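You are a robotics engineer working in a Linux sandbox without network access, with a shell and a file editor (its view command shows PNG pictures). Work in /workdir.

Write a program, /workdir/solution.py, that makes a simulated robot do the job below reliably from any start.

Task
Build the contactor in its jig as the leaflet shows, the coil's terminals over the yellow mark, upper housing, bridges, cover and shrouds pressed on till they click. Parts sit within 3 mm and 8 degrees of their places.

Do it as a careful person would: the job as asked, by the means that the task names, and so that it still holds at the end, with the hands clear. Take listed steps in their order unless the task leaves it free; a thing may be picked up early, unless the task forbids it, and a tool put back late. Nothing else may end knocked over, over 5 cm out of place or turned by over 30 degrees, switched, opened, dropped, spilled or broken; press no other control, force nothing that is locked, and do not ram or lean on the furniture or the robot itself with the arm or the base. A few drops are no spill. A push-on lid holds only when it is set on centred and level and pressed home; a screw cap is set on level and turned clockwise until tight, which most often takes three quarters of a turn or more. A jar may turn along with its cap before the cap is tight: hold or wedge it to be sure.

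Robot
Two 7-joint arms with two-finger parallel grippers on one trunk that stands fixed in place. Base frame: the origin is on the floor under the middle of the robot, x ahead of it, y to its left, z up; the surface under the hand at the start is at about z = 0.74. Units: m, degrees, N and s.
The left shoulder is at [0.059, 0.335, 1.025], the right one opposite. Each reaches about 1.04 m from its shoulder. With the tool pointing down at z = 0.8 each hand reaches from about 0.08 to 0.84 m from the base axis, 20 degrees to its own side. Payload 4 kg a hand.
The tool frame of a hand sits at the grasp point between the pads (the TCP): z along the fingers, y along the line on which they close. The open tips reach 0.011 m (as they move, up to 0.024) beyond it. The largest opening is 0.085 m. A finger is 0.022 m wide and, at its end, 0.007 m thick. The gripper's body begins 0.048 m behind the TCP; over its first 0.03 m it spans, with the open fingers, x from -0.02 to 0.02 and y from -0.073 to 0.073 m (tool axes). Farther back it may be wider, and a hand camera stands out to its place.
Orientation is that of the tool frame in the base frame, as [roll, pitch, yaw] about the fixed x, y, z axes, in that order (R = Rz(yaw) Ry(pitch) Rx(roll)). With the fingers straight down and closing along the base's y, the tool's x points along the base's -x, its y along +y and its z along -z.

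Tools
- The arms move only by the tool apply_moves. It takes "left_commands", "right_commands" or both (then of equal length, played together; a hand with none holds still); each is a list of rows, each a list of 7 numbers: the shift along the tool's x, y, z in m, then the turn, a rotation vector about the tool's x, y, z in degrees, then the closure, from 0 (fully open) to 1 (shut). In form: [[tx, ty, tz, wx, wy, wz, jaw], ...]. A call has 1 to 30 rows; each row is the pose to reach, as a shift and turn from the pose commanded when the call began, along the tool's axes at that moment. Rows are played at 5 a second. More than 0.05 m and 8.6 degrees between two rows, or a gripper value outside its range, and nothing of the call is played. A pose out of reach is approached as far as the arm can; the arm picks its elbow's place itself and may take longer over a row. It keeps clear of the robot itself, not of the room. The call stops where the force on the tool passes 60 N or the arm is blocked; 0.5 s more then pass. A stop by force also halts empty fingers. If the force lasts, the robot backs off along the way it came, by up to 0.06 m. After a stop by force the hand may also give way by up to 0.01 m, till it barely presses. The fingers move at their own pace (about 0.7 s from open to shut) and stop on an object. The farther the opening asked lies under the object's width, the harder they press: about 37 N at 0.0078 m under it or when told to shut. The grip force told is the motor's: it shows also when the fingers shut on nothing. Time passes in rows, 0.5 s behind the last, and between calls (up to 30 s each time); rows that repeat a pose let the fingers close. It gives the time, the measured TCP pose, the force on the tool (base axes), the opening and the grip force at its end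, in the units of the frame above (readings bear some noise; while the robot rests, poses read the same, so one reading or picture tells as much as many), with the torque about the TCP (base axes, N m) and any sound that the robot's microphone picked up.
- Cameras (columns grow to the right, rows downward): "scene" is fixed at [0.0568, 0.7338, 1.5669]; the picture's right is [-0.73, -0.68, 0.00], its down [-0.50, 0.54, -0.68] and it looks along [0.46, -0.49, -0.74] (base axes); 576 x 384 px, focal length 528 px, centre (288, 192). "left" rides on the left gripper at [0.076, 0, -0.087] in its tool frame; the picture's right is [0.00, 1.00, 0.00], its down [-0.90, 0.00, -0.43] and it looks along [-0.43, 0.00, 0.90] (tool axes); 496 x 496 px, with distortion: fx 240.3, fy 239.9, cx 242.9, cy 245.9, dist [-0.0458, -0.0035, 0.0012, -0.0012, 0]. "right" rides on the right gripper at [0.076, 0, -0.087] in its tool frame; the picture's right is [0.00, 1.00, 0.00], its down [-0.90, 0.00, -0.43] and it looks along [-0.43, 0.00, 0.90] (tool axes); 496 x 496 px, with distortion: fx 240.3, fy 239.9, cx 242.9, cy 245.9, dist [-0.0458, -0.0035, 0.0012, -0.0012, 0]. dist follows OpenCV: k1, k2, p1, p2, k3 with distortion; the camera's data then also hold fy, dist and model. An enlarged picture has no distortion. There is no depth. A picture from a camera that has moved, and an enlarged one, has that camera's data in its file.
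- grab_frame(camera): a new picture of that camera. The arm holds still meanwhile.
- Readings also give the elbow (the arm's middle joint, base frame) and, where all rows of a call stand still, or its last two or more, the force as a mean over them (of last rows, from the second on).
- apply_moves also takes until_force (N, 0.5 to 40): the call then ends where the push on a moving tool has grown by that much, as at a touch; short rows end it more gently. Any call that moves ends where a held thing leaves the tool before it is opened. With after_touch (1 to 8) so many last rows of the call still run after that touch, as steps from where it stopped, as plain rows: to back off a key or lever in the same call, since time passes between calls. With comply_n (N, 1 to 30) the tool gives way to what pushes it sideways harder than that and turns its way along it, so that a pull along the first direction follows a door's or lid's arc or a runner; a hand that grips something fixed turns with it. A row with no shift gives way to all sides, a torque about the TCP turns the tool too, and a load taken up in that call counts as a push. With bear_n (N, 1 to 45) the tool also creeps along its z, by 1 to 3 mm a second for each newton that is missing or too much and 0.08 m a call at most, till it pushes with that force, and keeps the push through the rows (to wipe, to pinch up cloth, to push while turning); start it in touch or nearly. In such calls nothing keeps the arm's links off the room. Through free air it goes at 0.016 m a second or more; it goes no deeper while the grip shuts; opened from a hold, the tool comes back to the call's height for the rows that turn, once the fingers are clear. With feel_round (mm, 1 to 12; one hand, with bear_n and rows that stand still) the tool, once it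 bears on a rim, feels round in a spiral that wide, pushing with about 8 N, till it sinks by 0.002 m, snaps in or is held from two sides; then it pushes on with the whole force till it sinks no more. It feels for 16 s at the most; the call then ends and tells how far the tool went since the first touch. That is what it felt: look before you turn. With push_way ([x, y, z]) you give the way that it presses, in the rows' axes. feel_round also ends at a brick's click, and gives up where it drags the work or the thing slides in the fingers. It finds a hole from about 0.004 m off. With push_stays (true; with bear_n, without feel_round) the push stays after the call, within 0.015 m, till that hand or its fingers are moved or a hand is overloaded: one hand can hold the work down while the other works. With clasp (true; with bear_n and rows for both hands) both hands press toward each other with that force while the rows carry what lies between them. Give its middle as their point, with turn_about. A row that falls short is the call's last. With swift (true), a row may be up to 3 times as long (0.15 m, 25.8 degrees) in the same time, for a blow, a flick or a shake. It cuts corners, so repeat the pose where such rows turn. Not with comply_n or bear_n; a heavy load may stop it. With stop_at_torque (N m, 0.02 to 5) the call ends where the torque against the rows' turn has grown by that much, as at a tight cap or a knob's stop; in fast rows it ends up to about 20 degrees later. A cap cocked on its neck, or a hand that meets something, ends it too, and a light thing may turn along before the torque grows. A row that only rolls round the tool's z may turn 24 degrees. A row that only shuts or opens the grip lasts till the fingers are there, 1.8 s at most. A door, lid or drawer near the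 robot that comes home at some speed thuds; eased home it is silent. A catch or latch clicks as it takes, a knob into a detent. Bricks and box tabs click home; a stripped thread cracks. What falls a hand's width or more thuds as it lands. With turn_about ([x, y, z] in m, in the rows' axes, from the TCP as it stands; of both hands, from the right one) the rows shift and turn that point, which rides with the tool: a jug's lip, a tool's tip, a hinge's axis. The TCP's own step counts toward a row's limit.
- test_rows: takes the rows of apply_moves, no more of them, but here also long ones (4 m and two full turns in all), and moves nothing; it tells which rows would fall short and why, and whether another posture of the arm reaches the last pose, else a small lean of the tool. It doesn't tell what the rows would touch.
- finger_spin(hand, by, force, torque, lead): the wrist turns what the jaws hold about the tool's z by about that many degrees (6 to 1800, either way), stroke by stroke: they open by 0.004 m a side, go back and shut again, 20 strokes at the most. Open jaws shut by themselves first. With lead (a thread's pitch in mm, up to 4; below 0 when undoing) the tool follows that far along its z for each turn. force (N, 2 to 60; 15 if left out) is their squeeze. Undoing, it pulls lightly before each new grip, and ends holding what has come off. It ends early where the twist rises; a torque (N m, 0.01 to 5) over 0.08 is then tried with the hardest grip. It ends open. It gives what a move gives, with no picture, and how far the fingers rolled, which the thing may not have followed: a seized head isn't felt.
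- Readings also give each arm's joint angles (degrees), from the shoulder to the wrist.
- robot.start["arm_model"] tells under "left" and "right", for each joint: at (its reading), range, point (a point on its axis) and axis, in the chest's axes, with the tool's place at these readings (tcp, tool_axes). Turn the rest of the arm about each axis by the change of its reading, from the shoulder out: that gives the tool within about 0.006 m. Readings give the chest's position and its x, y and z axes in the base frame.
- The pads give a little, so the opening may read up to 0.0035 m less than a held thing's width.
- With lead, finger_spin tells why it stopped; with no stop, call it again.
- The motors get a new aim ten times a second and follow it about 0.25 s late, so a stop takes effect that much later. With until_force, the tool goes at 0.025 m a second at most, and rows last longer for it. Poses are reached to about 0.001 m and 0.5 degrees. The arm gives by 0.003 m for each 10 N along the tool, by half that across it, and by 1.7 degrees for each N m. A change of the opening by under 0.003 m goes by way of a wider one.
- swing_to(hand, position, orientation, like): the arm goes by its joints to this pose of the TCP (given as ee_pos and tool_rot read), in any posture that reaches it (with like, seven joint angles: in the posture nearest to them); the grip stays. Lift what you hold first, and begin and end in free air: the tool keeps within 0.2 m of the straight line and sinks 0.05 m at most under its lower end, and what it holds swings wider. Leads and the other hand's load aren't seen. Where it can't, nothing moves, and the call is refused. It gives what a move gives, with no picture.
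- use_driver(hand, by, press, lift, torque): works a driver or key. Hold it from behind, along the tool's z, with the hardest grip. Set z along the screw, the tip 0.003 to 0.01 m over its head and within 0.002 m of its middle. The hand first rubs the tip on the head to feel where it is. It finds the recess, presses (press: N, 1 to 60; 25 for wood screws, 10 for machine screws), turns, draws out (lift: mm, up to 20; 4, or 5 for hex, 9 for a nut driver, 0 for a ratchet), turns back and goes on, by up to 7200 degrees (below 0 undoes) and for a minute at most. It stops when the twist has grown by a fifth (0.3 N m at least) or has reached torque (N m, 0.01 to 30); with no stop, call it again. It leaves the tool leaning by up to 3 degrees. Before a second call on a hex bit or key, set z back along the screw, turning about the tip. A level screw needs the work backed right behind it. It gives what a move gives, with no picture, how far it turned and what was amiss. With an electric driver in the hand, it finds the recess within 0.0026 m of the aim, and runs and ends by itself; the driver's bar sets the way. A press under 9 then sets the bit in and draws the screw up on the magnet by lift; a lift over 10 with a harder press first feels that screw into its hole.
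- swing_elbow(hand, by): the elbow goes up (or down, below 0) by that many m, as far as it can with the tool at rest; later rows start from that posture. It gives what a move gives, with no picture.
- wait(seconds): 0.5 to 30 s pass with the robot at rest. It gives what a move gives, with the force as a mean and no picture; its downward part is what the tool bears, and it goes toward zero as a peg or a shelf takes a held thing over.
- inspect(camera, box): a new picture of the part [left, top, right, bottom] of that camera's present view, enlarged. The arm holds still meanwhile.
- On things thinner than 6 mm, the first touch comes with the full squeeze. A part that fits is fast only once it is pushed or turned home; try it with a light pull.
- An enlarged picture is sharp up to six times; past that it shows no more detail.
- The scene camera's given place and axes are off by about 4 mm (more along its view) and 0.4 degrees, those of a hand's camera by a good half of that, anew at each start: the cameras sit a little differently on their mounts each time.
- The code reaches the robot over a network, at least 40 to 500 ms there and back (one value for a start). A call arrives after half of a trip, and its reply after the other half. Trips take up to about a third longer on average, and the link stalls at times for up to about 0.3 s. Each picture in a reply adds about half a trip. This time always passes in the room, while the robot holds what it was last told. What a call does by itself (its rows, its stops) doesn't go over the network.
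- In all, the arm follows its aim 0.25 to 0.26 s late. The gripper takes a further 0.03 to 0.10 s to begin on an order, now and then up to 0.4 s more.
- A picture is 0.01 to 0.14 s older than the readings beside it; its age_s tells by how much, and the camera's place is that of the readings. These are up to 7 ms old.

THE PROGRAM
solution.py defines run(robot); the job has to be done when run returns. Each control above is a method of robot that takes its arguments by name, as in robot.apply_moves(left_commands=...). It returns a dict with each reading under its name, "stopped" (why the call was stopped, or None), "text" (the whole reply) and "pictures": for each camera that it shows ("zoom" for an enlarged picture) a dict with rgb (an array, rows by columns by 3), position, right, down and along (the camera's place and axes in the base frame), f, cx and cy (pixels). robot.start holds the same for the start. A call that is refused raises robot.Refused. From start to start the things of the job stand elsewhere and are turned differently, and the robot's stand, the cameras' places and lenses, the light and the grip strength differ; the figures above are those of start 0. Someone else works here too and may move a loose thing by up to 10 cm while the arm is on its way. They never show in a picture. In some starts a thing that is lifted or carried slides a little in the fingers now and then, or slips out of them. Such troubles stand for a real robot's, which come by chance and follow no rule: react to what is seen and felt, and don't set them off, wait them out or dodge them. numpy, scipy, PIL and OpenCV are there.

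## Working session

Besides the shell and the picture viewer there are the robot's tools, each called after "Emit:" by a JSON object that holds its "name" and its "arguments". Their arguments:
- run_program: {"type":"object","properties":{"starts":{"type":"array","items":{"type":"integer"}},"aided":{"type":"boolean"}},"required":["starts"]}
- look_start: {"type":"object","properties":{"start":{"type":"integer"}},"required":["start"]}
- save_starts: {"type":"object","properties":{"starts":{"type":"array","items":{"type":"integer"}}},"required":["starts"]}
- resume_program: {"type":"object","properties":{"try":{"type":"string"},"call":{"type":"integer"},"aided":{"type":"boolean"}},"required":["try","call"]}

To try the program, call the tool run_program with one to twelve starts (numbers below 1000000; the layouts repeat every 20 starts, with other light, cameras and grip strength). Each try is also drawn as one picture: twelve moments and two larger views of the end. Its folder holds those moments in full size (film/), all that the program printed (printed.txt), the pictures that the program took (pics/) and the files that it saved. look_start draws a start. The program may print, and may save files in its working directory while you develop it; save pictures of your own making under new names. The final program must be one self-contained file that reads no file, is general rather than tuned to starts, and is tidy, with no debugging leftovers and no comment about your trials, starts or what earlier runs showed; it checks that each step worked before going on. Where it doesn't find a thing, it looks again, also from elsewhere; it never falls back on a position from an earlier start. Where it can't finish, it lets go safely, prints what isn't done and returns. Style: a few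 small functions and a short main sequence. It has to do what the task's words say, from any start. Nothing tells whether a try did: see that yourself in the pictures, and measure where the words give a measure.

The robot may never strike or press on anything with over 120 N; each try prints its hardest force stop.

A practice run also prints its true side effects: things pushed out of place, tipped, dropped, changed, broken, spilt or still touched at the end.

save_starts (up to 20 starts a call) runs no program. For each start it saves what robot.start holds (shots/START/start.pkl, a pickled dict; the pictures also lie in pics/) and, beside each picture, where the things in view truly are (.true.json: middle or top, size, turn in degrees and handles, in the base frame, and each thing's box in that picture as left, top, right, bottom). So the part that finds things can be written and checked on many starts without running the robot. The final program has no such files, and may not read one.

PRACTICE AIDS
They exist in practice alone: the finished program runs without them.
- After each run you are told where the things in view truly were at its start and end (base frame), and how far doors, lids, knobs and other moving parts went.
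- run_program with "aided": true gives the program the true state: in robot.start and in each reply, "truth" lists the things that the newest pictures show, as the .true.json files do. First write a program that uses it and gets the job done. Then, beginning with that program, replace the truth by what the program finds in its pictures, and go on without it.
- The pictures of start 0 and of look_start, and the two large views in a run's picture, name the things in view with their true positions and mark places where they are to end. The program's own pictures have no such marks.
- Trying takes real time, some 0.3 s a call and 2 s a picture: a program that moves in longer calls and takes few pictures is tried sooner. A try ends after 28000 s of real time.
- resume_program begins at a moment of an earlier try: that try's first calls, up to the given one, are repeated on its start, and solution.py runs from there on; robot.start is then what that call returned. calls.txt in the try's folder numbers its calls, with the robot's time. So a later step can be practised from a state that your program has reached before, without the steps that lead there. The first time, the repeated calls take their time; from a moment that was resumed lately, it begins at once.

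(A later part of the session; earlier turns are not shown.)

```bash
cd /workdir; cat src/e_bench.py src/f_plan.py
```

```text
# ------------------------------------------------------------------ the bench

# The loose parts: how many there are, how far they may lie tilted, and the least score of a close look.
Kind = namedtuple("Kind", "count tilt score")
KIT = {"core": Kind(1, 18, 0.32), "bobbin": Kind(1, 18, 0.32), "spring": Kind(1, 30, 0.44),
       "armature": Kind(1, 18, 0.32), "housing": Kind(1, 18, 0.35), "contact": Kind(6, 180, 0.34),
       "bridge": Kind(3, 60, 0.38), "cover": Kind(1, 18, 0.4), "shroud": Kind(2, 18, 0.37)}

WHOLE_TABLE = lattice((260, 900, -620, 620, TABLE, TABLE), 40)
# Views of the jig: the hand's turn and lean, and where the jig is in the tool's axes.
CALIBRATION = [(-90, 0, (10, 85, 120)), (-90, 0, (10, -85, 120)), (-30, 0, (40, 0, 290)), (0, 18, (-10, 0, 110)),
               (0, 0, (110, 0, 110)), (90, 0, (10, 85, 120)), (90, 0, (10, -85, 120)), (90, 22, (70, 20, 130))]


class Bench:
    """What stands on the table, as far as the hands have seen it."""

    def __init__(self, robot):
        self.robot, self.hands, self.move = robot, [Hand(robot, "left"), Hand(robot, "right")], None
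        self.leaflet, self.mats, self.built, self.loose = None, [], [], []
        self.last_look, self.misses, self.tried = [], [], []

    def things(self, but=None):
        return [thing for thing in [self.leaflet, *self.mats, *self.built, *self.loose] if thing and thing is not but]

    def use(self, hand):
        """Get the other hand out of this one's way."""
        for other in self.hands:
            if other is not hand:
                other.park(self.things())
        return hand

    def tile(self, hand, x, y):
        """A picture of a patch of the table from above the leaflet's height."""
        point = np.array([x, y, TABLE])
        poses = hand.vantage(point, [(52, 0, 315)], self.things(), headings=range(-60, 61, 20))
        return [hand.view_from(pose, point, 160, self.things()) for pose in poses]

    def survey(self):
        """Pictures of the whole table, and one wide picture of the far side from each hand."""
        tiles, wide = [], []
        for hand in self.hands:
            self.use(hand)
            for row, y in enumerate((525, 315, 105)):
                for x in (360, 560, 760)[::(-1) ** row]:
                    tiles += self.tile(hand, x, y * hand.sign)
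            wide.append(hand.picture([0, 0, 496, 496]))
        return tiles, wide

    def find_furniture(self, tiles, wide):
        def facing(roll, step):
            return np.array([frame(yaw=yaw, roll=roll) for yaw in np.arange(-116, -63, step)])

        places = lattice((550, 950, -400, 400, TABLE, TABLE), 25)
        pose = scan_large(wide, "leaflet", facing(60.5, 2), places, 5)[0].pose
        self.leaflet = judged(wide, "leaflet", pose, (12, 9, 6, 4, 3), stiffness=confined(pose[2, :3]))
        mats = scan_large(tiles, "mat", facing(0, 2), lattice((375, 750, -500, 500, TABLE, TABLE), 25), 4)
        for mat in mats[0], next(mat for mat in mats if norm(mat.middle - mats[0].middle) > 300):
            self.mats.append(judged(tiles, "mat", mat.pose, (6, 4, 3, 2), stiffness=confined(UP)))
        places = lattice((400, 720, -280, 280, TABLE, TABLE), 40)
        self.built = scan(tiles, "base", places, 0, False, 3)[:1]

    def calibrate(self, hand, tiles):
        """Look at the jig from several sides and heights, to learn how the hand's camera sits on its mount."""
        jig = self.built[0]
        views = [tile for tile in tiles if tile.hand is hand and tile.off_middle([jig.middle]) < 0.9]
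        ahead = bearing(jig.middle - hand.shoulder)
        for turn, lean, spot in CALIBRATION:
            headings = ahead + turn * hand.sign + np.array([-15, 0, 15])
            for pose in hand.vantage(jig.middle, [spot], self.things(), (lean, lean + 8, lean + 16), headings):
                views.append(hand.view_from(pose, jig.middle, 90, self.things()))
        self.built[0] = calibrate(hand, views, jig)

    def refit_mats(self, tiles):
        for mat in self.mats:
            mat.pose = refine(tiles, mat.shape, mat.pose, (4, 3, 2, 1.5), stiffness=confined(UP))[0]

    def on_table(self, places):
        """Those of the places on the table that nothing known stands on."""
        return places[np.all([thing.depth_of(places + 10 * UP) < (-12 if thing.name == "leaflet" else 10)
                              for thing in self.things() if thing.name != "mat"], axis=0)]

    def on_work(self):
        """Places on the jig and on what is built in it."""
        points = carry(self.built[0].pose, lattice((-72, 72, -48, 48, -2, 110), (24, 24, 4)))
        solid = np.any([thing.hull_depth_of(points) > -1 for thing in self.built], axis=0)
        return points[solid & ~np.roll(solid, -1)]

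    def stands_free(self, part):
        """Whether a part seems to lie clear of the known things."""
        return all(thing.depth_of(part.column).max() < -3 for thing in [self.leaflet, *self.built, *self.loose])

    def is_possible(self, part):
        """Whether a part is neither a fitted one of its kind, nor sunk in the work, nor where grasps found nothing."""
        sunk = np.max([thing.hull_depth_of(carry(part.pose, part.shape.edges)) for thing in self.built], axis=0) > 2
        fitted = any(thing.name == part.name and thing.depth_of([part.middle]) > 0 for thing in self.built)
        misses = sum(miss.name == part.name and norm(miss.middle - part.middle) < 6 for miss in self.misses)
        return sunk.mean() < 0.25 and not fitted and misses < 3

    def doubtful(self, part):
        """Whether the letters of a mat's label, or a fitted part of the same kind, could pass for this part."""
        spots = [carry(inv(mat.pose), [part.middle])[0] for mat in self.mats]
        return (part.name in ("core", "shroud") and any(abs(x) < 62 and abs(y + 130) < 10 for x, y, _ in spots)
                or any(thing.name == part.name and thing.depth_of(part.column).max() > -5 for thing in self.built))

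    def candidates(self, tiles, names, places, tipped=False):
        """Parts of these names that seem to lie at the places, the likeliest first; if tipped, on any face."""
        screens = [(self.leaflet.shape.hull, self.leaflet.pose)]
        found = [Thing(name, part.pose, part.score, tipped) for name in names
                 for part in scan(tiles, name, places, KIT[name].tilt, tipped, 10 + 4 * KIT[name].count, screens)]
        return sorted((part for part in found if part.score > 0.4), key=lambda part: self.doubtful(part) / 6 - part.score)

    def take_stock(self, tiles):
        """Find the loose parts, the plainest to see first."""
        for names in ("armature", "bobbin", "cover", "housing"), ("bridge", "contact", "spring", "shroud"), ("core",):
            for part in self.candidates(tiles, names, self.on_table(WHOLE_TABLE)):
                if sum(other.name == part.name for other in self.loose) < KIT[part.name].count and self.stands_free(part):
                    self.loose.append(part)

    def look_at(self, hand, point, radius):
        """Two close pictures of a ball around a point, from different sides."""
        for farther in np.array([1, 1.5, 2.2]) * max(1, radius / 60):
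            poses = hand.vantage(point, [(15, 65, 85 * farther), (70, -60, 90 * farther)], self.things())
            if poses:
                return [hand.view_from(pose, point, radius, self.things()) for pose in poses]
        raise Trouble("the %s hand finds no place to look from" % hand.side)

    def nearest_hand(self, point):
        return self.use(min(self.hands, key=lambda hand: norm(point - hand.shoulder)))

    def measure(self, part):
        """Correct a part's pose by a close look; gives whether it is there."""
        views = self.look_at(self.nearest_hand(part.middle), part.middle, part.shape.radius + 18)
        seen = pin_down(views, part, KIT[part.name].tilt, self.mats)
        note("close", part, seen)
        there = seen.score > KIT[part.name].score and self.is_possible(seen)
        if there:
            part.pose, part.score = seen.pose, seen.score
            self.loose = [part] + [other for other in self.loose if other is not part and part.depth_of(other.column).max() < 0]
        return there

    def haunts(self, point):
        """Tiles, places and a test for a missing part: around a point if one is given, on the table, on the work."""
        if point is not None:
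            places = lattice((-120, 120, -120, 120, TABLE, TABLE), 40) + point * [1, 1, 0]
            yield self.tile(self.nearest_hand(point), *point[:2]), self.on_table(places), self.stands_free
        tiles = self.survey()[0]
        yield tiles, self.on_table(WHOLE_TABLE), self.stands_free
        yield tiles, self.on_work(), self.is_possible

    def search(self, name, point):
        """Find a missing part, however it lies."""
        for tiles, places, plausible in self.haunts(point):
            tried = []
            note("search", name, point, len(tiles), len(places))
            for part in self.candidates(tiles, [name], places, True):
                if len(tried) < 4 and plausible(part) and all(norm(part.middle - spot) > 12 for spot in tried):
                    tried.append(part.middle)
                    if self.measure(part):
                        return part
        raise Trouble("no %s is to be seen" % name)

    def locate(self, name):
        """A loose part of this name, measured closely: one that was lost, else the nearest to the jig."""
        def turn_of(part):
            return part.failures * 1000 + norm(part.middle - self.built[0].middle) if part.score > 0 else 0

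        part = min((part for part in self.loose if part.name == name), key=turn_of, default=None)
        if part is None:
            return self.search(name, None)
        if part.score > 0 and self.measure(part):
            return part
        self.loose.remove(part)
        return self.search(name, part.middle)


# ------------------------------------------------------------------ grasps

# For each part, the axes along which the fingers may close, each with the box that they then pinch.
GRIPS = {
    "core": [(1, (-6.7, 6.7, -6.7, 6.7, 0, 29.5)), (0, (-25.8, 25.8, -6.7, 6.7, 0, 29.5))],
    "bobbin": [(1, (-13.2, 13.2, -23.1, 21, 17, 29.8)), (0, (-17.9, 17.9, -16.9, 16.9, 0, 29.8))],
    "spring": [(1, (-5, 5, -12.4, 12.4, 0, 12)), (2, (-12.4, 12.4, -12.4, 12.4, 0, 12))],
    "armature": [(1, (-4.5, 4.5, -21.8, 21.8, 31.6, 45.3)), (0, (-4.5, 4.5, -4.8, 4.8, 31.6, 45.3)),
                 (0, (-25.6, 25.6, -6.5, 6.5, 0.3, 26.6)), (1, (-25.6, 25.6, -6.5, 6.5, 0.3, 26.6))],
    "housing": [(1, (-44, 44, -28, 28, 0, 37.2)), (2, (-22.4, 22.4, -25.4, 25.4, 0, 41.2))],
    "contact": [(1, (-6.8, 6.8, -5.9, 5.9, 0, 14.4)), (0, (-6.8, 6.8, -5.9, 5.9, 0, 14.4))],
    "bridge": [(1, (-6, 6, -6, 6, 0, 13.2)), (0, (-6, 6, -6, 6, 0, 13.2))],
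    "cover": [(1, (-26.3, 26.3, -27.8, 27.8, 0, 21.8)), (0, (-26.3, 26.3, -27.8, 27.8, 0, 21.8))],
    "shroud": [(1, (-8, 8, -27.9, 27.9, 13, 22.7)), (0, (-8, 8, -27.9, 27.9, 18.4, 22.7))],
}
GAP, RELEASE = 11, 5


class Grasp:
    """A way to turn the tool against a part, and the places on its faces where the fingers may then pinch it."""

    def __init__(self, name, axis, box, sign, pitch):
        box, across = np.reshape(box, (3, 2)), sign * np.eye(3)[axis]
        along = twist([0, 0, 0, *across * pitch])[:3, :3] @ (-UP if axis < 2 else np.eye(3)[0])
        self.name, self.width = name, np.ptp(box[axis])
        self.centre = frame(*box.mean(1))
        self.centre[:3, :3] = np.c_[np.cross(across, along), across, along]
        self.face = carry(inv(self.centre), lattice(box, np.where(across, 1e4, 1)))

    @cached_property
    def holds(self):
        """Tool poses in the part's axes that pinch nothing else of it, and a cost for each."""
        x, _, z = self.face.T
        tips = lattice((-12, 12, 0, 0, z.min() + 4, min(z.max() + 2, z.min() + 25)), (3, 1, 1.2))
        area = ((abs(x - tips[:, :1]) < 10.5) & (z < tips[:, 2:] - 1)).sum(1) / 2.3
        poses = np.array([self.centre @ frame(*tip - UP * tip_reach(self.width)) for tip in tips])
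        inside = depth_in(carry(poses, hand_points(self.width + 3)).reshape(-1, 3), SHAPES[self.name].hull)
        room = -inside.reshape(len(poses), -1).max(1)
        good = (area > 25) & (room > 0.6)
        return poses[good], 600 / area[good] + 0.5 * abs(tips[good, 0]) + 9 / np.minimum(room[good], 1.5) - 6

    def slant(self, pose, lean):
        """A cost for how the tool slants with the part at a pose; infinite where it leans by more than so much."""
        at = pose @ self.centre
        leaning, roll = angle(at[:3, 2], -UP), abs(at[2, 1])
        return leaning / 5 + 20 * roll + 200 * max(0, roll - 0.5) if leaning <= lean and roll < 0.7 else np.inf

    def crowding(self, pose, gap, things):
        """A cost for each hold, by the room that the open and the shut hand have with the part at a pose."""
        points = np.vstack([hand_points(self.width + gap), finger_points(self.width)])
        room = clearance(carry(pose @ self.holds[0], points), things, 4)
        return np.where(room > 0.6, 9 / np.maximum(room, 0.6) - 2.25, np.inf)


@cache
def grasps(name):
    return [Grasp(name, axis, box, sign, pitch) for axis, box in GRIPS[name]
            for sign in (1, -1) for pitch in np.arange(0, 360, 7.5)]


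class Move:
    """A hand takes a part, seen as lying at the start, by a hold and sets it at a goal."""

    def __init__(self, hand, grasp, hold, start, goal, cost):
        self.hand, self.grasp, self.hold, self.start, self.goal, self.cost = hand, grasp, hold, start, goal, cost


def alike(name, pose):
    """The poses in which a part looks the same."""
    return [pose @ frame(yaw=yaw) for yaw in np.arange(0, 360, 360 / SHAPES[name].turns)]


def effort(hand, pose, grasp, lean):
    """A cost for the arm's posture and the tool's slant with a part at a pose."""
    at, slant = pose @ grasp.centre @ frame(z=-20), grasp.slant(pose, lean)
    return slant if slant == np.inf else slant + max(hand.strain(at), hand.strain(shifted(at, 55 * UP)))


def plan(bench, hand, part, goals, lean):
    """The cheapest move of a part to one of the goals, given as (cost, pose), unlike those tried before; or None."""
    def repeats(at):
        return sum(norm(between(at, tried)) < 20 for tried in bench.tried)

    best, things = Move(hand, None, None, None, None, np.inf), bench.things(but=part)
    options = [(effort(hand, start, grasp, 56) + 25 * repeats(start @ grasp.centre), start, grasp)
               for start, grasp in product(alike(part.name, part.pose)[:6], grasps(part.name))]
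    for first, start, grasp in sorted(options, key=lambda option: option[0]):
        if first >= best.cost or not len(grasp.holds[0]):
            continue
        ends = sorted(((extra + effort(hand, goal, grasp, lean), goal) for extra, goal in goals), key=lambda end: end[0])
        if first + ends[0][0] + grasp.holds[1].min() < best.cost:
            taking = first + grasp.holds[1] + grasp.crowding(start, GAP, things)
            for last, goal in ends[:8]:
                if last + taking.min() < best.cost:
                    costs = last + taking + grasp.crowding(goal, RELEASE, things)
                    if costs.min() < best.cost:
                        best = Move(hand, grasp, grasp.holds[0][costs.argmin()], start, goal, costs.min())
    return best if best.grasp else None


def lying(shape, up, yaw, spot):
    """The pose of a shape that lies on a spot with a direction up."""
    pose = frame(yaw=yaw) @ raised(up)
    return shifted(pose, spot - [*carry(pose, [shape.middle])[0, :2], carry(pose, shape.corners)[:, 2].min()])


def landings(shape, up, now):
    """Directions up, tipped toward the present one, from which a shape that is let go settles with the first up."""
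    for tip in (0, 10, 20) if angle(up, now) > 25 else (0,):
        tipped, less, more = (twist([0, 0, 0, *unit(turning(up, now)) * by])[:3, :3] @ up for by in (tip, tip + 7, tip + 8))
        if tip == 0 or shape.height(more) > shape.height(less):
            yield tipped


@cache
def ladder(name):
    """The ways that a part can lie: how many moves stand it up, the direction up, and the grasps for the first move."""
    def free(grasp, up, lean):
        pose = lying(shape, up, 0, TABLE * UP)
        return grasp.slant(pose, lean) < np.inf and len(grasp.holds[0]) > 0 and grasp.crowding(pose, GAP, []) < np.inf

    shape = SHAPES[name]
    rungs = [(0, UP, [grasp for grasp in grasps(name) if np.any(free(grasp, UP, 20))])]
    for moves in (1, 2, 3):
        better = [up for _, up, _ in rungs]
        for up in shape.ups[(shape.ups @ np.transpose(better)).max(1) < 0.999]:
            goals = [tipped for goal in better for tipped in landings(shape, goal, up)]
            useful = [grasp for grasp in grasps(name) if np.any(taken := free(grasp, up, 53))
                      and any(np.any(taken & free(grasp, goal, 42)) for goal in goals)]
            rungs += [(moves, up, useful)] if useful else []
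    return rungs
```

```bash
cd /workdir; ls runs | tail -20; for d in runs/028* runs/029*; do echo $d; grep -h "curve\|open\|lifted\|back\|!" $d/notes.txt | cut -c1-600; done
```

```text
023_start124
023_start17
023_start18
023_start3
023_start9
024_start0
025_start0
026_start0
027_start0
027_start11
027_start13
027_start14
027_start2
027_start3
027_start8
028_start11
028_start2
029_start11
029_start13
029_start2
runs/028_start11
#80 ! 441.10 snap stopped in row 18 (left hand): the force on the tool changed by as much as was asked; the 
#88 ! 486.40 snap 
#95 ! 524.40 snap stopped in row 7 (right hand): the force on the tool changed by as much as was asked; the 
#102 ! 555.10 snap stopped in row 7 (right hand): the force on the tool changed by as much as was asked; the 
#104 open 0 ((housing [640. -25. 817.]) (c cover [640. -25. 843.]) ( shroud [640. -61. 838.]))
#104 open 0 ((housing [640. -25. 817.]) (c cover [640. -25. 843.]) ( shroud [640. -61. 838.]))
#104 ! 613.20 pop stopped in row 15 (left hand): the force on the tool changed by as much as was asked; the 
#104 open 1 ((housing [640. -25. 816.]) (c cover [640. -25. 843.]) ( shroud [640. -60. 838.]))
#104 open 1 ((housing [640. -25. 816.]) (c cover [640. -25. 843.]) ( shroud [640. -60. 838.]))
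#104 open 1 ((housing [641. -25. 816.]) (c cover [641. -25. 843.]) ( shroud [641. -60. 838.]))
#104 open 1 ((housing [641. -25. 816.]) (c cover [641. -25. 843.]) ( shroud [641. -60. 838.]))
#104 open 1 ((housing [641. -25. 816.]) (c cover [641. -25. 843.]) ( shroud [641. -61. 838.]))
#104 open 1 ((housing [641. -26. 816.]) (c cover [641. -26. 843.]) ( shroud [641. -61. 838.]))
#104 open 1 ((housing [641. -25. 816.]) (c cover [641. -25. 843.]) ( shroud [641. -61. 838.]))
#104 open 1 ((housing [641. -26. 816.]) (c cover [641. -26. 843.]) ( shroud [641. -61. 838.]))
#104 ! 700.10 None stopped in row 3 (left hand): the held thing left the tool; the commanded pose is now the 
runs/028_start2
#69 ! 314.60 snap stopped in row 18 (left hand): the force on the tool changed by as much as was asked; the 
#76 ! 353.10 snap stopped in row 8 (left hand): the force on the tool changed by as much as was asked; the c
#83 ! 393.20 snap stopped in row 7 (right hand): the force on the tool changed by as much as was asked; the 
#91 ! 433.90 snap stopped in row 7 (right hand): the force on the tool changed by as much as was asked; the 
#93 open 0 ((housing [540.  75. 817.]) (c cover [540.  75. 843.]) ( shroud [540.  40. 838.]))
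#93 ! 461.10 pop stopped in row 12 (left hand): the force on the tool changed by as much as was asked; the 
#93 open 1 ((housing [540.  75. 816.]) (c cover [540.  75. 843.]) ( shroud [540.  40. 838.]))
#93 open 1 ((housing [540.  75. 816.]) (c cover [540.  75. 843.]) ( shroud [540.  39. 838.]))
#93 open 1 ((housing [540.  75. 816.]) (c cover [540.  75. 843.]) ( shroud [540.  39. 838.]))
#93 open 1 ((housing [540.  75. 816.]) (c cover [540.  75. 843.]) ( shroud [540.  39. 838.]))
#93 open 1 ((housing [540.  75. 816.]) (c cover [540.  75. 843.]) ( shroud [540.  39. 838.]))
#93 open 1 ((housing [540.  75. 816.]) (c cover [540.  75. 843.]) ( shroud [540.  39. 838.]))
#93 open 1 ((housing [541.  75. 816.]) (c cover [541.  75. 843.]) ( shroud [540.  39. 838.]))
#93 open 1 ((housing [541.  74. 816.]) (c cover [541.  74. 843.]) ( shroud [541.  39. 838.]))
#93 open 1 ((housing [541.  74. 817.]) (c cover [541.  74. 843.]) ( shroud [541.  38. 837.]))
#93 ! 543.90 None stopped in row 3 (left hand): the held thing left the tool; the commanded pose is now the 
runs/029_start11
#69 ! 344.90 snap 
#69 curve housing 3.5:4.3:1.0 3.0:2.3:0.8 2.5:2.8:0.9 2.0:1.6:0.8 1.5:1.6:1.2 1.0:1.8:1.0 0.5:1.1:3.6 -0.0:0.1:2.8snap
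#76 ! 389.90 snap 
#76 curve bridge 4.4:4.8:-0.7 3.9:3.8:-0.2 3.4:3.3:-0.3 2.9:2.5:-0.2 2.4:2.6:-0.3 1.9:2.6:0.0 1.4:0.5:0.4 0.9:0.6:0.0 0.4:1.8:-1.4 -0.1:-0.3:-0.8snap
#83 ! 439.60 snap 
#83 curve cover 3.3:3.8:-1.7 2.8:3.0:-0.5 2.3:0.6:-1.5 1.8:2.6:-2.6 1.3:0.8:-0.5 0.8:0.8:-1.4 0.3:0.5:-0.2 -0.2:0.3:-1.1 -0.7:0.5:0.0 -1.2:-0.9:2.0 -1.7:-1.5:3.6snap
#90 ! 489.70 snap 
#90 curve shroud 3.8:3.9:2.4 3.3:2.4:0.6 2.8:3.5:0.4 2.3:1.5:-0.6 1.8:2.4:0.9 1.3:1.4:0.2 0.8:1.1:0.6 0.3:0.9:2.4 -0.2:-0.1:3.0snap
#97 ! 531.60 snap 
#97 ! 535.10 pop 
#97 curve shroud 2.5:2.6:1.7 2.0:2.6:-0.2 1.5:1.0:1.5 1.0:1.2:1.6 0.5:1.2:0.6 -0.0:-0.0:3.4snap -0.5:-0.1:3.6 -1.0:-0.2:4.8 -1.5:-0.3:6.5pop
#99 open 1 ((housing [640. -24. 818.] 0) (c cover [640. -24. 844.] 0) ( shroud [640. -60. 839.] 0))
#99   lifted 1 56.00 [ 0.   0.2 -0.6 -0.   0.   0. ] [ 0.   0.2 -1. ]
#99 open 1 ((housing [640. -24. 818.] 0) (c cover [640. -24. 845.] 0) ( shroud [641. -60. 839.] 0))
#99   back [-0.2 -0.3  1.3 -0.   0.   0. ] [-0.4 -0.9  7.6]
#99 open 1 ((housing [640. -24. 816.] 0) (c cover [640. -24. 843.] 0) ( shroud [640. -60. 838.] 0))
#99   lifted 2 55.80 [ 0.2 -0.4 -1.5 -0.1 -0.   0. ] [-0.1  0.5 -1.1]
#99 open 1 ((housing [640. -24. 818.] 0) (c cover [640. -24. 845.] 0) ( shroud [640. -60. 839.] 0))
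#99   back [ 0.1  0.9 -0.1  0.1  0.   0. ] [-4.5 -0.8  8.8]
#99 open 1 ((housing [641. -24. 816.] 0) (c cover [641. -24. 843.] 0) ( shroud [641. -60. 838.] 0))
#99   lifted 3 56.10 [ 0.2  0.  -2.1  0.1 -0.  -0. ] [-0.3 -1.2 -0.9]
#99 open 1 ((housing [641. -24. 819.] 0) (c cover [641. -24. 845.] 0) ( shroud [641. -59. 840.] 0))
#99   back [ 0.2  0.2  0.1 -0.1  0.1  0. ] [-1.3 -0.7 11. ]
#99 open 1 ((housing [641. -24. 816.] 0) (c cover [641. -24. 843.] 0) ( shroud [641. -59. 838.] 0))
#99   lifted 4.50 56.00 [ 1.1  0.5 -3.9 -0.  -0.   0. ] [ 0.  -0.9 -0.3]
#99 open 1 ((housing [640. -23. 820.] 0) (c cover [640. -23. 847.] 0) ( shroud [640. -58. 842.] 0))
#99   back [-0.4  0.3 -0.   0.   0.1 -0. ] [-1.2  0.2  9.9]
#99 open 1 ((housing [640. -24. 816.] 0) (c cover [640. -24. 843.] 0) ( shroud [640. -60. 838.] 0))
#99 open 1 ((housing [640. -24. 816.] 0) (c cover [640. -24. 843.] 0) ( shroud [640. -60. 838.] 0))
#99   lifted 1 56.00 [ 0.3 -0.5 -1.7 -0.1 -0.1  0.1] [ 1.4 -0.2  0.6]
#99 open 1 ((housing [639. -24. 818.] 0) (c cover [639. -24. 844.] 0) ( shroud [639. -59. 839.] 0))
#99   back [-0.5 -0.6 -0.2 -0.1  0.  -0. ] [1.2 2.  1.6]
#99 open 1 ((housing [639. -25. 816.] 0) (c cover [639. -25. 843.] 0) ( shroud [639. -60. 838.] 0))
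#99   lifted 2 55.90 [-0.1  0.  -1.9  0.  -0.  -0. ] [ 0.5  0.1 -1.2]
#99 open 1 ((housing [640. -25. 818.] 0) (c cover [640. -25. 845.] 0) ( shroud [640. -60. 839.] 0))
#99   back [ 0.4  0.7 -0.2  0.  -0.  -0. ] [-0.4 -0.1  0.8]
#99 open 1 ((housing [640. -24. 816.] 0) (c cover [640. -24. 843.] 0) ( shroud [640. -60. 838.] 0))
#99   lifted 3 56.00 [-0.5 -1.3 -1.7 -0.1 -0.   0. ] [ 0.6  0.  -0.4]
#99 open 1 ((housing [639. -25. 818.] 0) (c cover [639. -25. 845.] 0) ( shroud [639. -60. 839.] 0))
#99   back [ 0.4  0.5  0.2 -0.  -0.  -0. ] [-1.1 -1.3  0.2]
#99 open 1 ((housing [640. -24. 816.] 0) (c cover [640. -24. 843.] 0) ( shroud [641. -59. 838.] 0))
#99   lifted 4.50 56.30 [ 0.2  0.1 -3.1  0.1 -0.1 -0. ] [-0.3 -0.6 -0.8]
#99 open 1 ((housing [640. -24. 820.] 0) (c cover [640. -24. 846.] 0) ( shroud [640. -59. 841.] 0))
#99   back [ 0.3  0.6  0.4 -0.  -0.   0. ] [-2.9 -1.8 11.1]
#99 open 1 ((housing [641. -24. 816.] 0) (c cover [641. -24. 843.] 0) ( shroud [641. -59. 838.] 0))
runs/029_start13
#69 ! 393.90 snap 
#69 curve housing 3.8:4.0:-0.8 3.3:3.8:-1.2 2.8:2.3:-0.6 2.3:2.3:0.1 1.8:2.1:-1.3 1.3:1.8:0.3 0.8:1.4:0.6 0.3:0.3:2.2snap
#76 ! 463.50 snap 
#76 curve bridge 4.1:4.8:-0.1 3.6:3.4:-0.1 3.1:3.3:-0.7 2.6:2.6:0.3 2.1:2.2:0.5 1.6:1.3:0.7 1.1:1.4:0.3 0.6:0.7:1.0 0.1:0.5:1.3 -0.4:-0.6:1.5snap
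#83 ! 517.50 snap 
#83 curve cover 3.3:3.7:-0.8 2.8:2.8:-1.8 2.3:2.5:-0.6 1.8:1.6:0.0 1.3:1.3:-0.6 0.8:1.4:0.7 0.3:1.1:2.0 -0.2:-0.1:2.9snap
#90 ! 569.60 snap 
#90 curve shroud 2.4:2.9:0.6 1.9:3.1:0.1 1.4:1.6:1.6 0.9:0.5:1.0snap
#97 ! 632.70 snap 
#97 ! 641.60 pop 
#97 curve shroud 3.8:3.6:0.2 3.3:3.3:-0.2 2.8:2.5:0.4 2.3:2.3:-0.3 1.8:2.4:-0.5 1.3:1.2:0.0 0.8:0.6:1.2 0.3:0.6:1.5 -0.2:-0.4:0.5snap -0.7:-0.4:2.5 -1.2:-0.4:3.1 -1.7:-0.4:3.3 -2.2:-0.5:6.6 -2.7:-0.5:9.7 -3.2:-0.6:12.5pop
#99 open 1 ((housing [540. 125. 816.] 0) (c cover [540. 125. 843.] 0) ( shroud [539.  90. 838.] 0))
#99   lifted 1 56.00 [ 0.2 -0.4 -1.2  0.  -0.1  0. ] [-0.9  0.6  0.8]
#99 open 1 ((housing [540. 125. 818.] 0) (c cover [540. 125. 844.] 0) ( shroud [540.  89. 839.] 0))
#99   back [ 0.4 -0.5 -0.1 -0.  -0.  -0.3] [-0.5  0.4  1.4]
#99 open 1 ((housing [540. 125. 816.] 0) (c cover [540. 125. 843.] 0) ( shroud [540.  89. 838.] 0))
#99   lifted 2 56.20 [-0.5  0.3 -1.7 -0.1 -0.  -0. ] [-0.5 -0.7 -0.6]
#99 open 1 ((housing [540. 125. 818.] 0) (c cover [540. 125. 845.] 0) ( shroud [540.  90. 839.] 0))
#99   back [ 0.2  0.1  0.  -0.1 -0.  -0. ] [-1.   0.8  0.6]
#99 open 1 ((housing [541. 125. 816.] 0) (c cover [541. 125. 843.] 0) ( shroud [540.  89. 838.] 0))
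#99   lifted 3 56.10 [ 0.   0.  -2.6 -0.   0.   0. ] [-0.5  0.6 -0.7]
#99 open 1 ((housing [540. 125. 819.] 0) (c cover [540. 125. 846.] 0) ( shroud [540.  89. 840.] 0))
#99   back [ 0.3 -0.2 -0.2 -0.   0.   0. ] [-0.6  0.6  0.4]
#99 open 1 ((housing [541. 125. 816.] 0) (c cover [541. 125. 843.] 0) ( shroud [541.  89. 838.] 0))
#99   lifted 4.50 56.00 [-0.3  0.9 -4.2  0.  -0.  -0. ] [-0.1  0.3  0. ]
#99 open 1 ((housing [540. 125. 821.] 0) (c cover [540. 125. 847.] 0) ( shroud [540.  89. 842.] 0))
#99   back [-0.1  0.2 -0.1  0.  -0.  -0. ] [-0.9  0.8 -0.2]
#99 open 1 ((housing [541. 125. 816.] 0) (c cover [541. 125. 843.] 0) ( shroud [541.  89. 838.] 0))
#99 open 1 ((housing [541. 125. 816.] 0) (c cover [541. 125. 843.] 0) ( shroud [541.  89. 838.] 0))
#99   lifted 1 56.10 [ 0.  -0.3 -1.3  0.  -0.  -0. ] [0.3 0.4 0.3]
#99 open 1 ((housing [541. 125. 818.] 0) (c cover [541. 125. 844.] 0) ( shroud [540.  89. 839.] 0))
#99   back [-0.7 -0.3 -0.1  0.  -0.  -0. ] [-0.5  0.   0.9]
#99 open 1 ((housing [541. 125. 816.] 0) (c cover [541. 125. 843.] 0) ( shroud [540.  90. 838.] 0))
#99   lifted 2 56.10 [-0.3  0.1 -1.6 -0.  -0.  -0. ] [ 0.4 -0.6 -0.5]
#99 open 1 ((housing [540. 125. 818.] 0) (c cover [540. 125. 845.] 0) ( shroud [540.  89. 839.] 0))
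#99   back [-0.3 -0.5  0.2 -0.  -0.  -0. ] [0.  0.5 0.9]
#99 open 1 ((housing [541. 124. 816.] 0) (c cover [541. 124. 843.] 0) ( shroud [540.  89. 838.] 0))
#99   lifted 3 55.90 [-0.2  0.3 -1.5  0.1  0.1 -0. ] [-0.2  0.2 -1.2]
#99 open 1 ((housing [541. 124. 818.] 0) (c cover [541. 124. 845.] 0) ( shroud [540.  89. 839.] 0))
#99   back [ 0.3  0.1  0.1  0.1  0.  -0. ] [-0.5  0.1  0.5]
#99 open 1 ((housing [541. 124. 816.] 0) (c cover [541. 124. 843.] 0) ( shroud [540.  89. 838.] 0))
#99   lifted 4.50 56.10 [-0.3  0.  -3.7  0.   0.  -0. ] [ 0.6  0.5 -0.8]
#99 open 1 ((housing [541. 124. 820.] 0) (c cover [541. 124. 847.] 0) ( shroud [540.  89. 841.] 0))
#99   back [ 0.   0.  -0.1  0.   0.  -0.1] [-0.3 -0.1  1.2]
#99 open 1 ((housing [541. 124. 816.] 0) (c cover [541. 124. 843.] 0) ( shroud [541.  89. 838.] 0))
runs/029_start2
#69 ! 325.80 snap 
#69 curve housing 3.1:3.1:0.4 2.6:3.0:0.7 2.1:2.2:0.2 1.6:1.5:2.0 1.1:1.4:3.2 0.6:0.9:1.1snap
#76 ! 371.40 snap 
#76 curve bridge 3.0:2.9:-0.3 2.5:3.1:-0.3 2.0:2.3:0.3 1.5:1.6:-0.4 1.0:0.5:-0.7 0.5:0.7:-0.7 0.0:0.3:1.2 -0.5:-0.8:-0.4snap
#83 ! 423.40 snap 
#83 curve cover 3.0:3.7:0.2 2.5:2.4:-0.5 2.0:2.5:0.1 1.5:0.3:0.4 1.0:0.9:0.5 0.5:0.9:-0.7 0.0:0.2:0.2 -0.5:0.3:0.1 -1.0:-0.4:2.1 -1.5:-1.3:2.6snap
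#90 ! 472.00 snap 
#90 curve shroud 3.9:3.4:-0.6 3.4:3.7:0.7 2.9:3.4:-0.3 2.4:2.6:0.0 1.9:1.1:-0.1 1.4:1.3:0.4 0.9:1.3:0.3 0.4:0.7:2.4 -0.1:-0.2:2.8snap
#98 ! 523.90 snap 
#98 ! 529.80 pop 
#98 curve shroud 3.7:4.6:0.3 3.2:2.0:-1.4 2.7:3.3:0.1 2.2:2.0:0.9 1.7:1.7:-0.7 1.2:1.5:1.6 0.7:1.1:1.7 0.2:0.4:2.4snap -0.3:0.5:3.7 -0.8:0.5:4.8 -1.3:0.5:8.0 -1.8:0.3:9.4 -2.3:0.2:12.5pop
#100 open 1 ((housing [541.  74. 816.] 0) (c cover [541.  74. 843.] 0) ( shroud [541.  39. 838.] 0))
#100   lifted 1 56.00 [ 0.  0.  0.  0.  0. -0.] [-0.6  0.   0.2]
#100 open 1 ((housing [540.  74. 816.] 0) (c cover [540.  74. 843.] 0) ( shroud [540.  39. 838.] 0))
#100   back [ 0.   0.1 -0.   0.   0.  -0. ] [0.5 0.8 1. ]
#100 open 1 ((housing [540.  74. 816.] 0) (c cover [540.  74. 843.] 0) ( shroud [540.  39. 838.] 0))
#100   lifted 2 56.00 [-0.1 -0.  -0.5  0.1 -0.   0. ] [0.1 0.  0.4]
#100 open 1 ((housing [540.  74. 818.] 0) (c cover [540.  74. 845.] 0) ( shroud [540.  39. 839.] 0))
#100   back [-0.  -0.6  0.2 -0.  -0.1  0. ] [-1.5  1.  12.2]
#100 open 1 ((housing [541.  74. 816.] 0) (c cover [541.  74. 843.] 0) ( shroud [541.  39. 838.] 0))
#100   lifted 3 56.10 [ 0.2  0.1 -2.1  0.1 -0.1 -0.1] [ 1.1  0.9 -1.1]
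#100 open 1 ((housing [540.  74. 819.] 0) (c cover [540.  74. 846.] 0) ( shroud [540.  39. 840.] 0))
#100   back [ 0.1 -0.1  0.9  0.   0.  -0. ] [ 0.  -0.5  0.7]
#100 open 1 ((housing [540.  74. 816.] 0) (c cover [540.  74. 843.] 0) ( shroud [540.  39. 838.] 0))
#100   lifted 4.50 56.30 [-0.1  0.  -3.8  0.   0.  -0. ] [ 0.6  0.5 -0.6]
#100 open 1 ((housing [540.  74. 820.] 0) (c cover [540.  74. 847.] 0) ( shroud [540.  39. 841.] 0))
#100   back [-0.1 -0.3  0.1  0.   0.  -0. ] [-0.5 -0.5  0.1]
#100 open 1 ((housing [541.  74. 816.] 0) (c cover [541.  74. 843.] 0) ( shroud [541.  39. 838.] 0))
#100 open 1 ((housing [541.  74. 816.] 0) (c cover [541.  74. 843.] 0) ( shroud [541.  39. 838.] 0))
#100   lifted 1 55.80 [ 0.  0. -0.  0. -0.  0.] [1.  0.  0.5]
#100 open 1 ((housing [540.  74. 816.] 0) (c cover [540.  74. 843.] 0) ( shroud [540.  39. 838.] 0))
#100   back [ 0.  0. -0.  0. -0.  0.] [-1.1  1.   0.8]
#100 open 1 ((housing [540.  74. 816.] 0) (c cover [540.  74. 843.] 0) ( shroud [540.  39. 838.] 0))
#100   lifted 2 56.10 [-0.4  0.1 -1.4 -0.  -0.  -0. ] [0.2 0.8 0.6]
#100 open 1 ((housing [540.  74. 818.] 0) (c cover [540.  74. 844.] 0) ( shroud [540.  39. 839.] 0))
#100   back [ 0.4  0.1 -0.3 -0.  -0.  -0. ] [0.  0.5 0.6]
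#100 open 1 ((housing [540.  74. 816.] 0) (c cover [540.  74. 843.] 0) ( shroud [540.  39. 838.] 0))
#100   lifted 3 56.00 [-0.1 -0.2 -2.7  0.   0.  -0. ] [ 0.1  0.9 -2.4]
#100 open 1 ((housing [540.  74. 819.] 0) (c cover [540.  74. 846.] 0) ( shroud [540.  39. 840.] 0))
#100   back [ 0.1 -0.3  0.3 -0.1  0.   0. ] [-1.  -0.2  1.2]
#100 open 1 ((housing [540.  74. 816.] 0) (c cover [540.  74. 843.] 0) ( shroud [540.  39. 838.] 0))
#100   lifted 4.50 56.00 [-0.3  0.6 -3.6 -0.1 -0.   0. ] [ 0.2  0.8 -0.8]
#100 open 1 ((housing [540.  74. 820.] 0) (c cover [540.  74. 847.] 0) ( shroud [540.  39. 841.] 0))
#100   back [ 0.2 -0.3  0.  -0.1 -0.   0. ] [-0.4  0.4  1.1]
#100 open 1 ((housing [541.  74. 816.] 0) (c cover [541.  74. 843.] 0) ( shroud [541.  39. 838.] 0))
```

```bash
cd /workdir; ls runs/029_start2; tail -5 runs/029_start2/calls.txt | cut -c1-600; grep -h "down\|press\|==\|!" runs/027_start2/notes.txt | cut -c1-200 | tail -50
```

```text
calls.txt
film
film.png
log.json
notes.txt
pics
printed.txt
solution.py
456 644.6 s apply_moves
457 645.6 s apply_moves
458 646.6 s apply_moves
459 646.6 s inspect
460 651.3 s apply_moves
#57 == 3 armature 244.90
#62 down (0 0) [-1.1 -1.1 -0.3 -0.2  0.1  0.1] [ 0.4 -0.3  0.5]
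#64 == 4 housing 280.30
#69 ! 314.00 snap stopped in row 18 (left hand): the force on the tool changed by as much as was asked; the 
#69 down (0 0) [-0.2 -0.2 -0.4  0.1 -0.4  0.1] [ 0.3 -0.6  0.3]
#71 == 5 contact 319.50
#76 down (0 0) [ 0.3 -0.4 -0.7  0.   0.   0.1] [-0.3  0.3  0.8]
#78 == 6 contact 361.10
#83 down (0 0) [ 0.4 -0.6  2.2  0.1  0.1  0.4] [-0.3  0.1  0.1]
#84 down (0 1) [ 0.1 -0.7 -0.4 -0.1 -0.4 -0.2] [-0.2  1.   0.7]
#86 == 7 contact 396.70
#91 down (0 0) [-0.4 -0.2 -0.1  0.1  0.2  0.2] [-0.4 -0.6  0.1]
#93 == 8 contact 434.50
#98 down (0 0) [-0.8  0.4 -0.   0.2  0.3  0. ] [-0.7  0.9  4.2]
#100 == 9 contact 472.10
#109 down (0 0) [-0.5 -0.5  3.5 -0.2  0.2 -0.1] [-0.6 -0.6 -0.5]
#110 down (0 1) [-0.5  0.4 -0.1  0.1 -0.1  0.4] [0.2 0.  0.5]
#112 == 10 contact 551.80
#117 down (0 0) [ 0.7  0.8  4.2  0.1 -0.3 -0. ] [-2.   0.1  0.4]
#118 down (0 1) [ 0.3  0.4 -0.3  0.5  0.2 -0. ] [0.9 0.3 1.1]
#120 == 11 bridge 594.70
#125 ! 616.90 snap stopped in row 5 (right hand): the force on the tool changed by as much as was asked; the 
#125 down (0 0) [ 0.5  0.5 -1.  -0.1 -0.   0.3] [ 0.5 -1.1  0.2]
#127 == 12 bridge 622.40
#132 ! 651.80 snap 
#132 down (0 0) [ 0.2 -0.  -1.2 -0.  -0.  -0.1] [-0.8 -1.   4.1]
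#134 == 13 bridge 657.80
#139 down (0 0) [-0.7  0.4  1.8 -0.  -0.  -0.2] [-0.5  0.4  0.2]
#139 press 12 [-1.   1.1  1.6  0.5  0.4  0.3] [-1.6 -0.4  0.5]
#139 press 22 [-0.5  2.7 -0.2  0.5  0.2  0.2] [-1.9  0.2  2. ]
#139 press 34 [-1.2 10.7 -0.7  1.9  0.7  0. ] [-1.8 -0.5  2.4]
#140 set down [-0.7  1.1 -0.8 -0.2  0.3 -0.3] [-1.2 -0.2  0.1]
#145 down (0 0) [-0.4 -0.1  5.8  0.3  0.3  0.1] [ 0.2 -0.1  0.6]
#146 down (0 1) [0.2 0.4 5.6 0.3 0.3 0. ] [0.2 0.6 1.3]
#147 down (0 -1) [-1.7  0.2  5.6 -0.4  0.1  0. ] [ 0.2 -0.1  0.9]
#148 down (1 0) [-0.1  1.6  5.6  0.2 -0.   0. ] [0.2 1.2 2.3]
#149 ! 762.80 snap 
#149 down (-1 0) [-0.8 -1.7 -1.4 -0.1  0.2  0.2] [-1.  -0.4  4.3]
#151 == 14 cover 768.30
#156 ! 797.60 snap 
#156 down (0 0) [-0.2  1.  -1.4  0.1  0.2  0.3] [-0.9  1.7  3.4]
#158 == 15 shroud 803.10
#163 ! 833.90 snap stopped in row 7 (right hand): the force on the tool changed by as much as was asked; the 
#163 down (0 0) [ 0.1 -0.1 -0.2 -0.   0.3  0.1] [ 0.3 -0.2 -0.1]
#165 == 16 shroud 839.50
#170 ! 874.90 snap, pop stopped in row 6 (right hand): the force on the tool changed by as much as was asked; the 
#170 down (0 0) [-0.8  0.4 -0.  -0.1  0.5  0.3] [-0.9  0.7  0.1]
#172 pressed <cover 1.00 (539.7 75.3 844.1) yaw -89.9 tilt 0.0> [-0.1  0.1 14.5  0.2  0.   0.1]
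#172 pressed <shroud 1.00 (540.0 39.9 837.7) yaw -90.1 tilt 0.0> [ 0.1 -0.9  7.   0.   0.1 -0.3]
#172 pressed <shroud 1.00 (539.8 110.6 837.7) yaw -89.9 tilt 0.0> [ 0.1 -1.3  7.1  0.   0.4 -0.2]
```

```bash
cd /workdir; for d in runs/0{14,17,23,27}_*; do echo $d $(grep -c . $d/notes.txt) $(awk '/==/{p=$4} /down \(/{if(p=="shroud"||p=="bridge"||p=="cover"||p=="housing") printf "%s", p=="shroud"?"s":p=="bridge"?"b":p=="cover"?"c":"h"} /!.*snap/{printf "+"} /!.*pop/{printf "P"} /press /{printf "!"}' $d/notes.txt); done
```

```text
runs/014_start0 130 +h
runs/014_start2 210 +h+b+b+b+csss+P!+sssssss+s
runs/014_start3 38
runs/014_start4 250 +h+b+b+b+c+sss!!+!
runs/017_start10 212 +h+b+bb!+P!+ccc+c+ss+s
runs/017_start11 194 +h+b+b+bcc+css+ss+Ps
runs/017_start12 316 +h+b+bbbbb+b+c+ssssssssssssPs+sssssssssssss
runs/017_start13 184 +h+b+bb!!!+bcc+c+s+s
runs/017_start14 251 +h+bb!!!bb!!!b!!!bbbbbbbb!!!+bb+b+c+s+s
runs/017_start3 75
runs/017_start8 223 hhhhhh+h+b+b+b+c+sss+s
runs/017_start9 271 hhhhhhh+h+bb!!!b!!!bb!!!bbbbb+b+b+c+s+s
runs/023_start0 195 +h+b
runs/023_start121 206 +h+b+bb+!+cs+s+s
runs/023_start124 193 +h+b+b+b+c+ss+s
runs/023_start17 210 +h+bb+b+bccc+!+s+s
runs/023_start18 220 +hb+b+b+b+c+s+s
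runs/023_start3 172 +h
runs/023_start9 263 h+h+b+b+b+csssPs+s+s
runs/027_start0 217 +h+b+b+b+c+s+s
runs/027_start11 195 h+h+b+b+b+c+s+s
runs/027_start13 185 +h+b+b+b+c+s+s
runs/027_start14 232 +h+bb!!!+b+bcc+c+s+s
runs/027_start2 223 +h+b+bb!!!bbbb+b+c+s+Ps
runs/027_start3 234 +h+b+bbb+b+c+s+s
runs/027_start8 210 +h+b+bb+!+c+s+s
```

```bash
cd /workdir; for d in runs/0{23,27}_*; do echo $d; awk '/==/{p=$4; n=$3} /down \(/{if(p=="shroud"||p=="cover") print "  ",n,p,$0}' $d/notes.txt | cut -c1-110; done; grep -o '.\{200\}mean.\{200\}' -m1 -rh runs/029_start2/printed.txt runs/027_start2/notes.txt | head -3
```

```text
runs/023_start0
runs/023_start121
   14 cover #149 down (0 0) [-0.4  0.  -0.5 -0.3  0.  -0.1] [-0.2 -1.8 -2.4]
   15 shroud #156 down (0 0) [-0.3 -0.4  3.9 -0.1 -0.2 -0. ] [ 0.3 -1.7 -0.2]
   15 shroud #157 down (0 1) [ 0.5  0.4  0.  -0.1 -0.   0.1] [-0.3  0.2  0. ]
   16 shroud #164 down (0 0) [ 0.5  0.1  0.2  0.  -0.2  0.2] [-0.2 -0.3  0.2]
runs/023_start124
   14 cover #145 down (0 0) [-0.2 -0.4 -1.3 -0.   0.   0.1] [ 0.7 -0.2 -0.3]
   15 shroud #152 down (0 0) [-0.4  0.1 -0.3 -0.1 -0.   0.1] [0.6 0.2 1.1]
   16 shroud #159 down (0 0) [-0.3  1.  11.  -0.3  0.2  0.3] [ 0.  -0.3 -1. ]
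   16 shroud #160 down (0 1) [ 0.3  0.4 -0.7 -0.1  0.2  0.1] [-1.3  0.1 -0.2]
runs/023_start17
   14 cover #142 down (0 0) [ 0.6 -1.7  3.3 -0.1 -0.1  0. ] [-0.3 -0.2  0.5]
   14 cover #143 down (0 1) [-1.2  1.3  3.   0.2  0.3  0. ] [-0.2 -0.1  0.6]
   14 cover #144 down (0 -1) [-0.6 -0.5  2.7  0.3  0.2  0. ] [0.1 0.5 0. ]
   15 shroud #156 down (0 0) [ 0.6 -0.1 -0.6  0.4 -0.1 -0.2] [1.4 0.6 2.9]
   16 shroud #163 down (0 0) [-0.3  0.5 -0.5  0.3  0.3 -0.1] [0.6 1.3 3.4]
runs/023_start18
   14 cover #156 down (0 0) [ 0.4  1.6 -1.   0.4  0.1 -0.1] [1.  0.5 0.7]
   15 shroud #163 down (0 0) [-0.6 -0.1 -0.8  0.1  0.   0.2] [ 1.2 -0.8  3. ]
   16 shroud #170 down (0 0) [-1.   0.4 -0.2  0.2  0.4 -0.1] [-0.5  2.6  3.3]
runs/023_start3
runs/023_start9
   14 cover #168 down (0 0) [ 0.1  0.2 -1.4  0.   0.1 -0.4] [0.5 0.1 0.3]
   15 shroud #182 down (0 0) [-0.8  0.4  9.1  0.2  0.2 -0. ] [-0.4 -0.9 -1.3]
   15 shroud #183 down (0 1) [ 0.   0.9 12.   0.2  0.2  0. ] [-0.5 -0.3  0.6]
   15 shroud #184 down (0 -1) [-0.7 -0.8  9.2  0.2 -0.1 -0.1] [ 0.4 -0.3 -0.3]
   15 shroud #185 down (1 0) [-0.6 -0.3  3.7  0.2 -0.1 -0.1] [ 0.2  0.1 -0.8]
   15 shroud #186 down (-1 0) [ 0.3 -0.4 -0.3 -0.   0.2  0.1] [-0.6 -0.2  1. ]
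   16 shroud #193 down (0 0) [-0.4  0.3  0.1  0.1  0.1 -0. ] [1.  1.1 0.1]
runs/027_start0
   14 cover #156 down (0 0) [-0.1  0.1 -1.   0.1  0.4 -0.1] [-0.7  0.9  0.6]
   15 shroud #163 down (0 0) [-0.1 -0.1 -0.7 -0.1 -0.3  0.1] [-0.3  0.1  1.2]
   16 shroud #170 down (0 0) [ 0.3 -0.4 -0.2  0.1  0.2  0.1] [1.2 0.3 0.2]
runs/027_start11
   14 cover #144 down (0 0) [ 0.   0.6 -1.3  0.1  0.   0.2] [ 0.6 -1.2  0.9]
   15 shroud #151 down (0 0) [ 0.2  0.3 -0.3  0.1 -0.3  0.1] [0.1 0.3 0.7]
   16 shroud #158 down (0 0) [ 0.3  0.1  0.  -0.1  0.   0.2] [1.4 0.1 0.2]
runs/027_start13
   14 cover #139 down (0 0) [-0.4  0.5 -0.8  0.3 -0.1  0.4] [-0.4  0.6  0.2]
   15 shroud #146 down (0 0) [-0.4  0.  -0.9  0.   0.1 -0.1] [ 0.  -1.2  1.3]
   16 shroud #153 down (0 0) [-0.7 -0.  -0.4 -0.  -0.1  0.1] [-2.1 -0.6  4.7]
runs/027_start14
   14 cover #158 down (0 0) [ 1.2  1.2  4.1  0.1 -0.   0. ] [-0.1 -0.1  0.9]
   14 cover #159 down (0 1) [ 0.5 -0.6  4.2  0.  -0.   0. ] [-0.4 -0.7  0.3]
   14 cover #160 down (0 -1) [-0.5  0.8 -1.   0.3  0.3  0. ] [-0.3 -1.6  3.8]
   15 shroud #167 down (0 0) [-1.2 -0.2  0.1 -0.1 -0.   0.1] [-2.4 -0.1 -0.9]
   16 shroud #174 down (0 0) [-0.4  0.3  0.4  0.1 -0.1 -0.1] [0.4 0.6 0.7]
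runs/027_start2
   14 cover #156 down (0 0) [-0.2  1.  -1.4  0.1  0.2  0.3] [-0.9  1.7  3.4]
   15 shroud #163 down (0 0) [ 0.1 -0.1 -0.2 -0.   0.3  0.1] [ 0.3 -0.2 -0.1]
   16 shroud #170 down (0 0) [-0.8  0.4 -0.  -0.1  0.5  0.3] [-0.9  0.7  0.1]
runs/027_start3
   14 cover #181 down (0 0) [-0.8  0.1 -0.2 -0.1  0.1 -0.1] [ 0.2 -1.3  0. ]
   15 shroud #188 down (0 0) [-0.5  0.3 -0.   0.1 -0.1 -0.1] [ 0.4 -0.4  0.5]
   16 shroud #195 down (0 0) [ 0.2 -0.1 -0.4  0.  -0.2  0.1] [-0.3  0.   0.3]
runs/027_start8
   14 cover #151 down (0 0) [-0.2  0.3 -0.8  0.1  0.1 -0.1] [-0.8 -1.9  0.5]
   15 shroud #158 down (0 0) [ 0.8  0.4 -0.5  0.1 -0.  -0.2] [-0.9  1.2  0.2]
   16 shroud #169 down (0 0) [-0.  -0.  -0.5  0.1  0.2  0.4] [1.  0.5 0.3]
```

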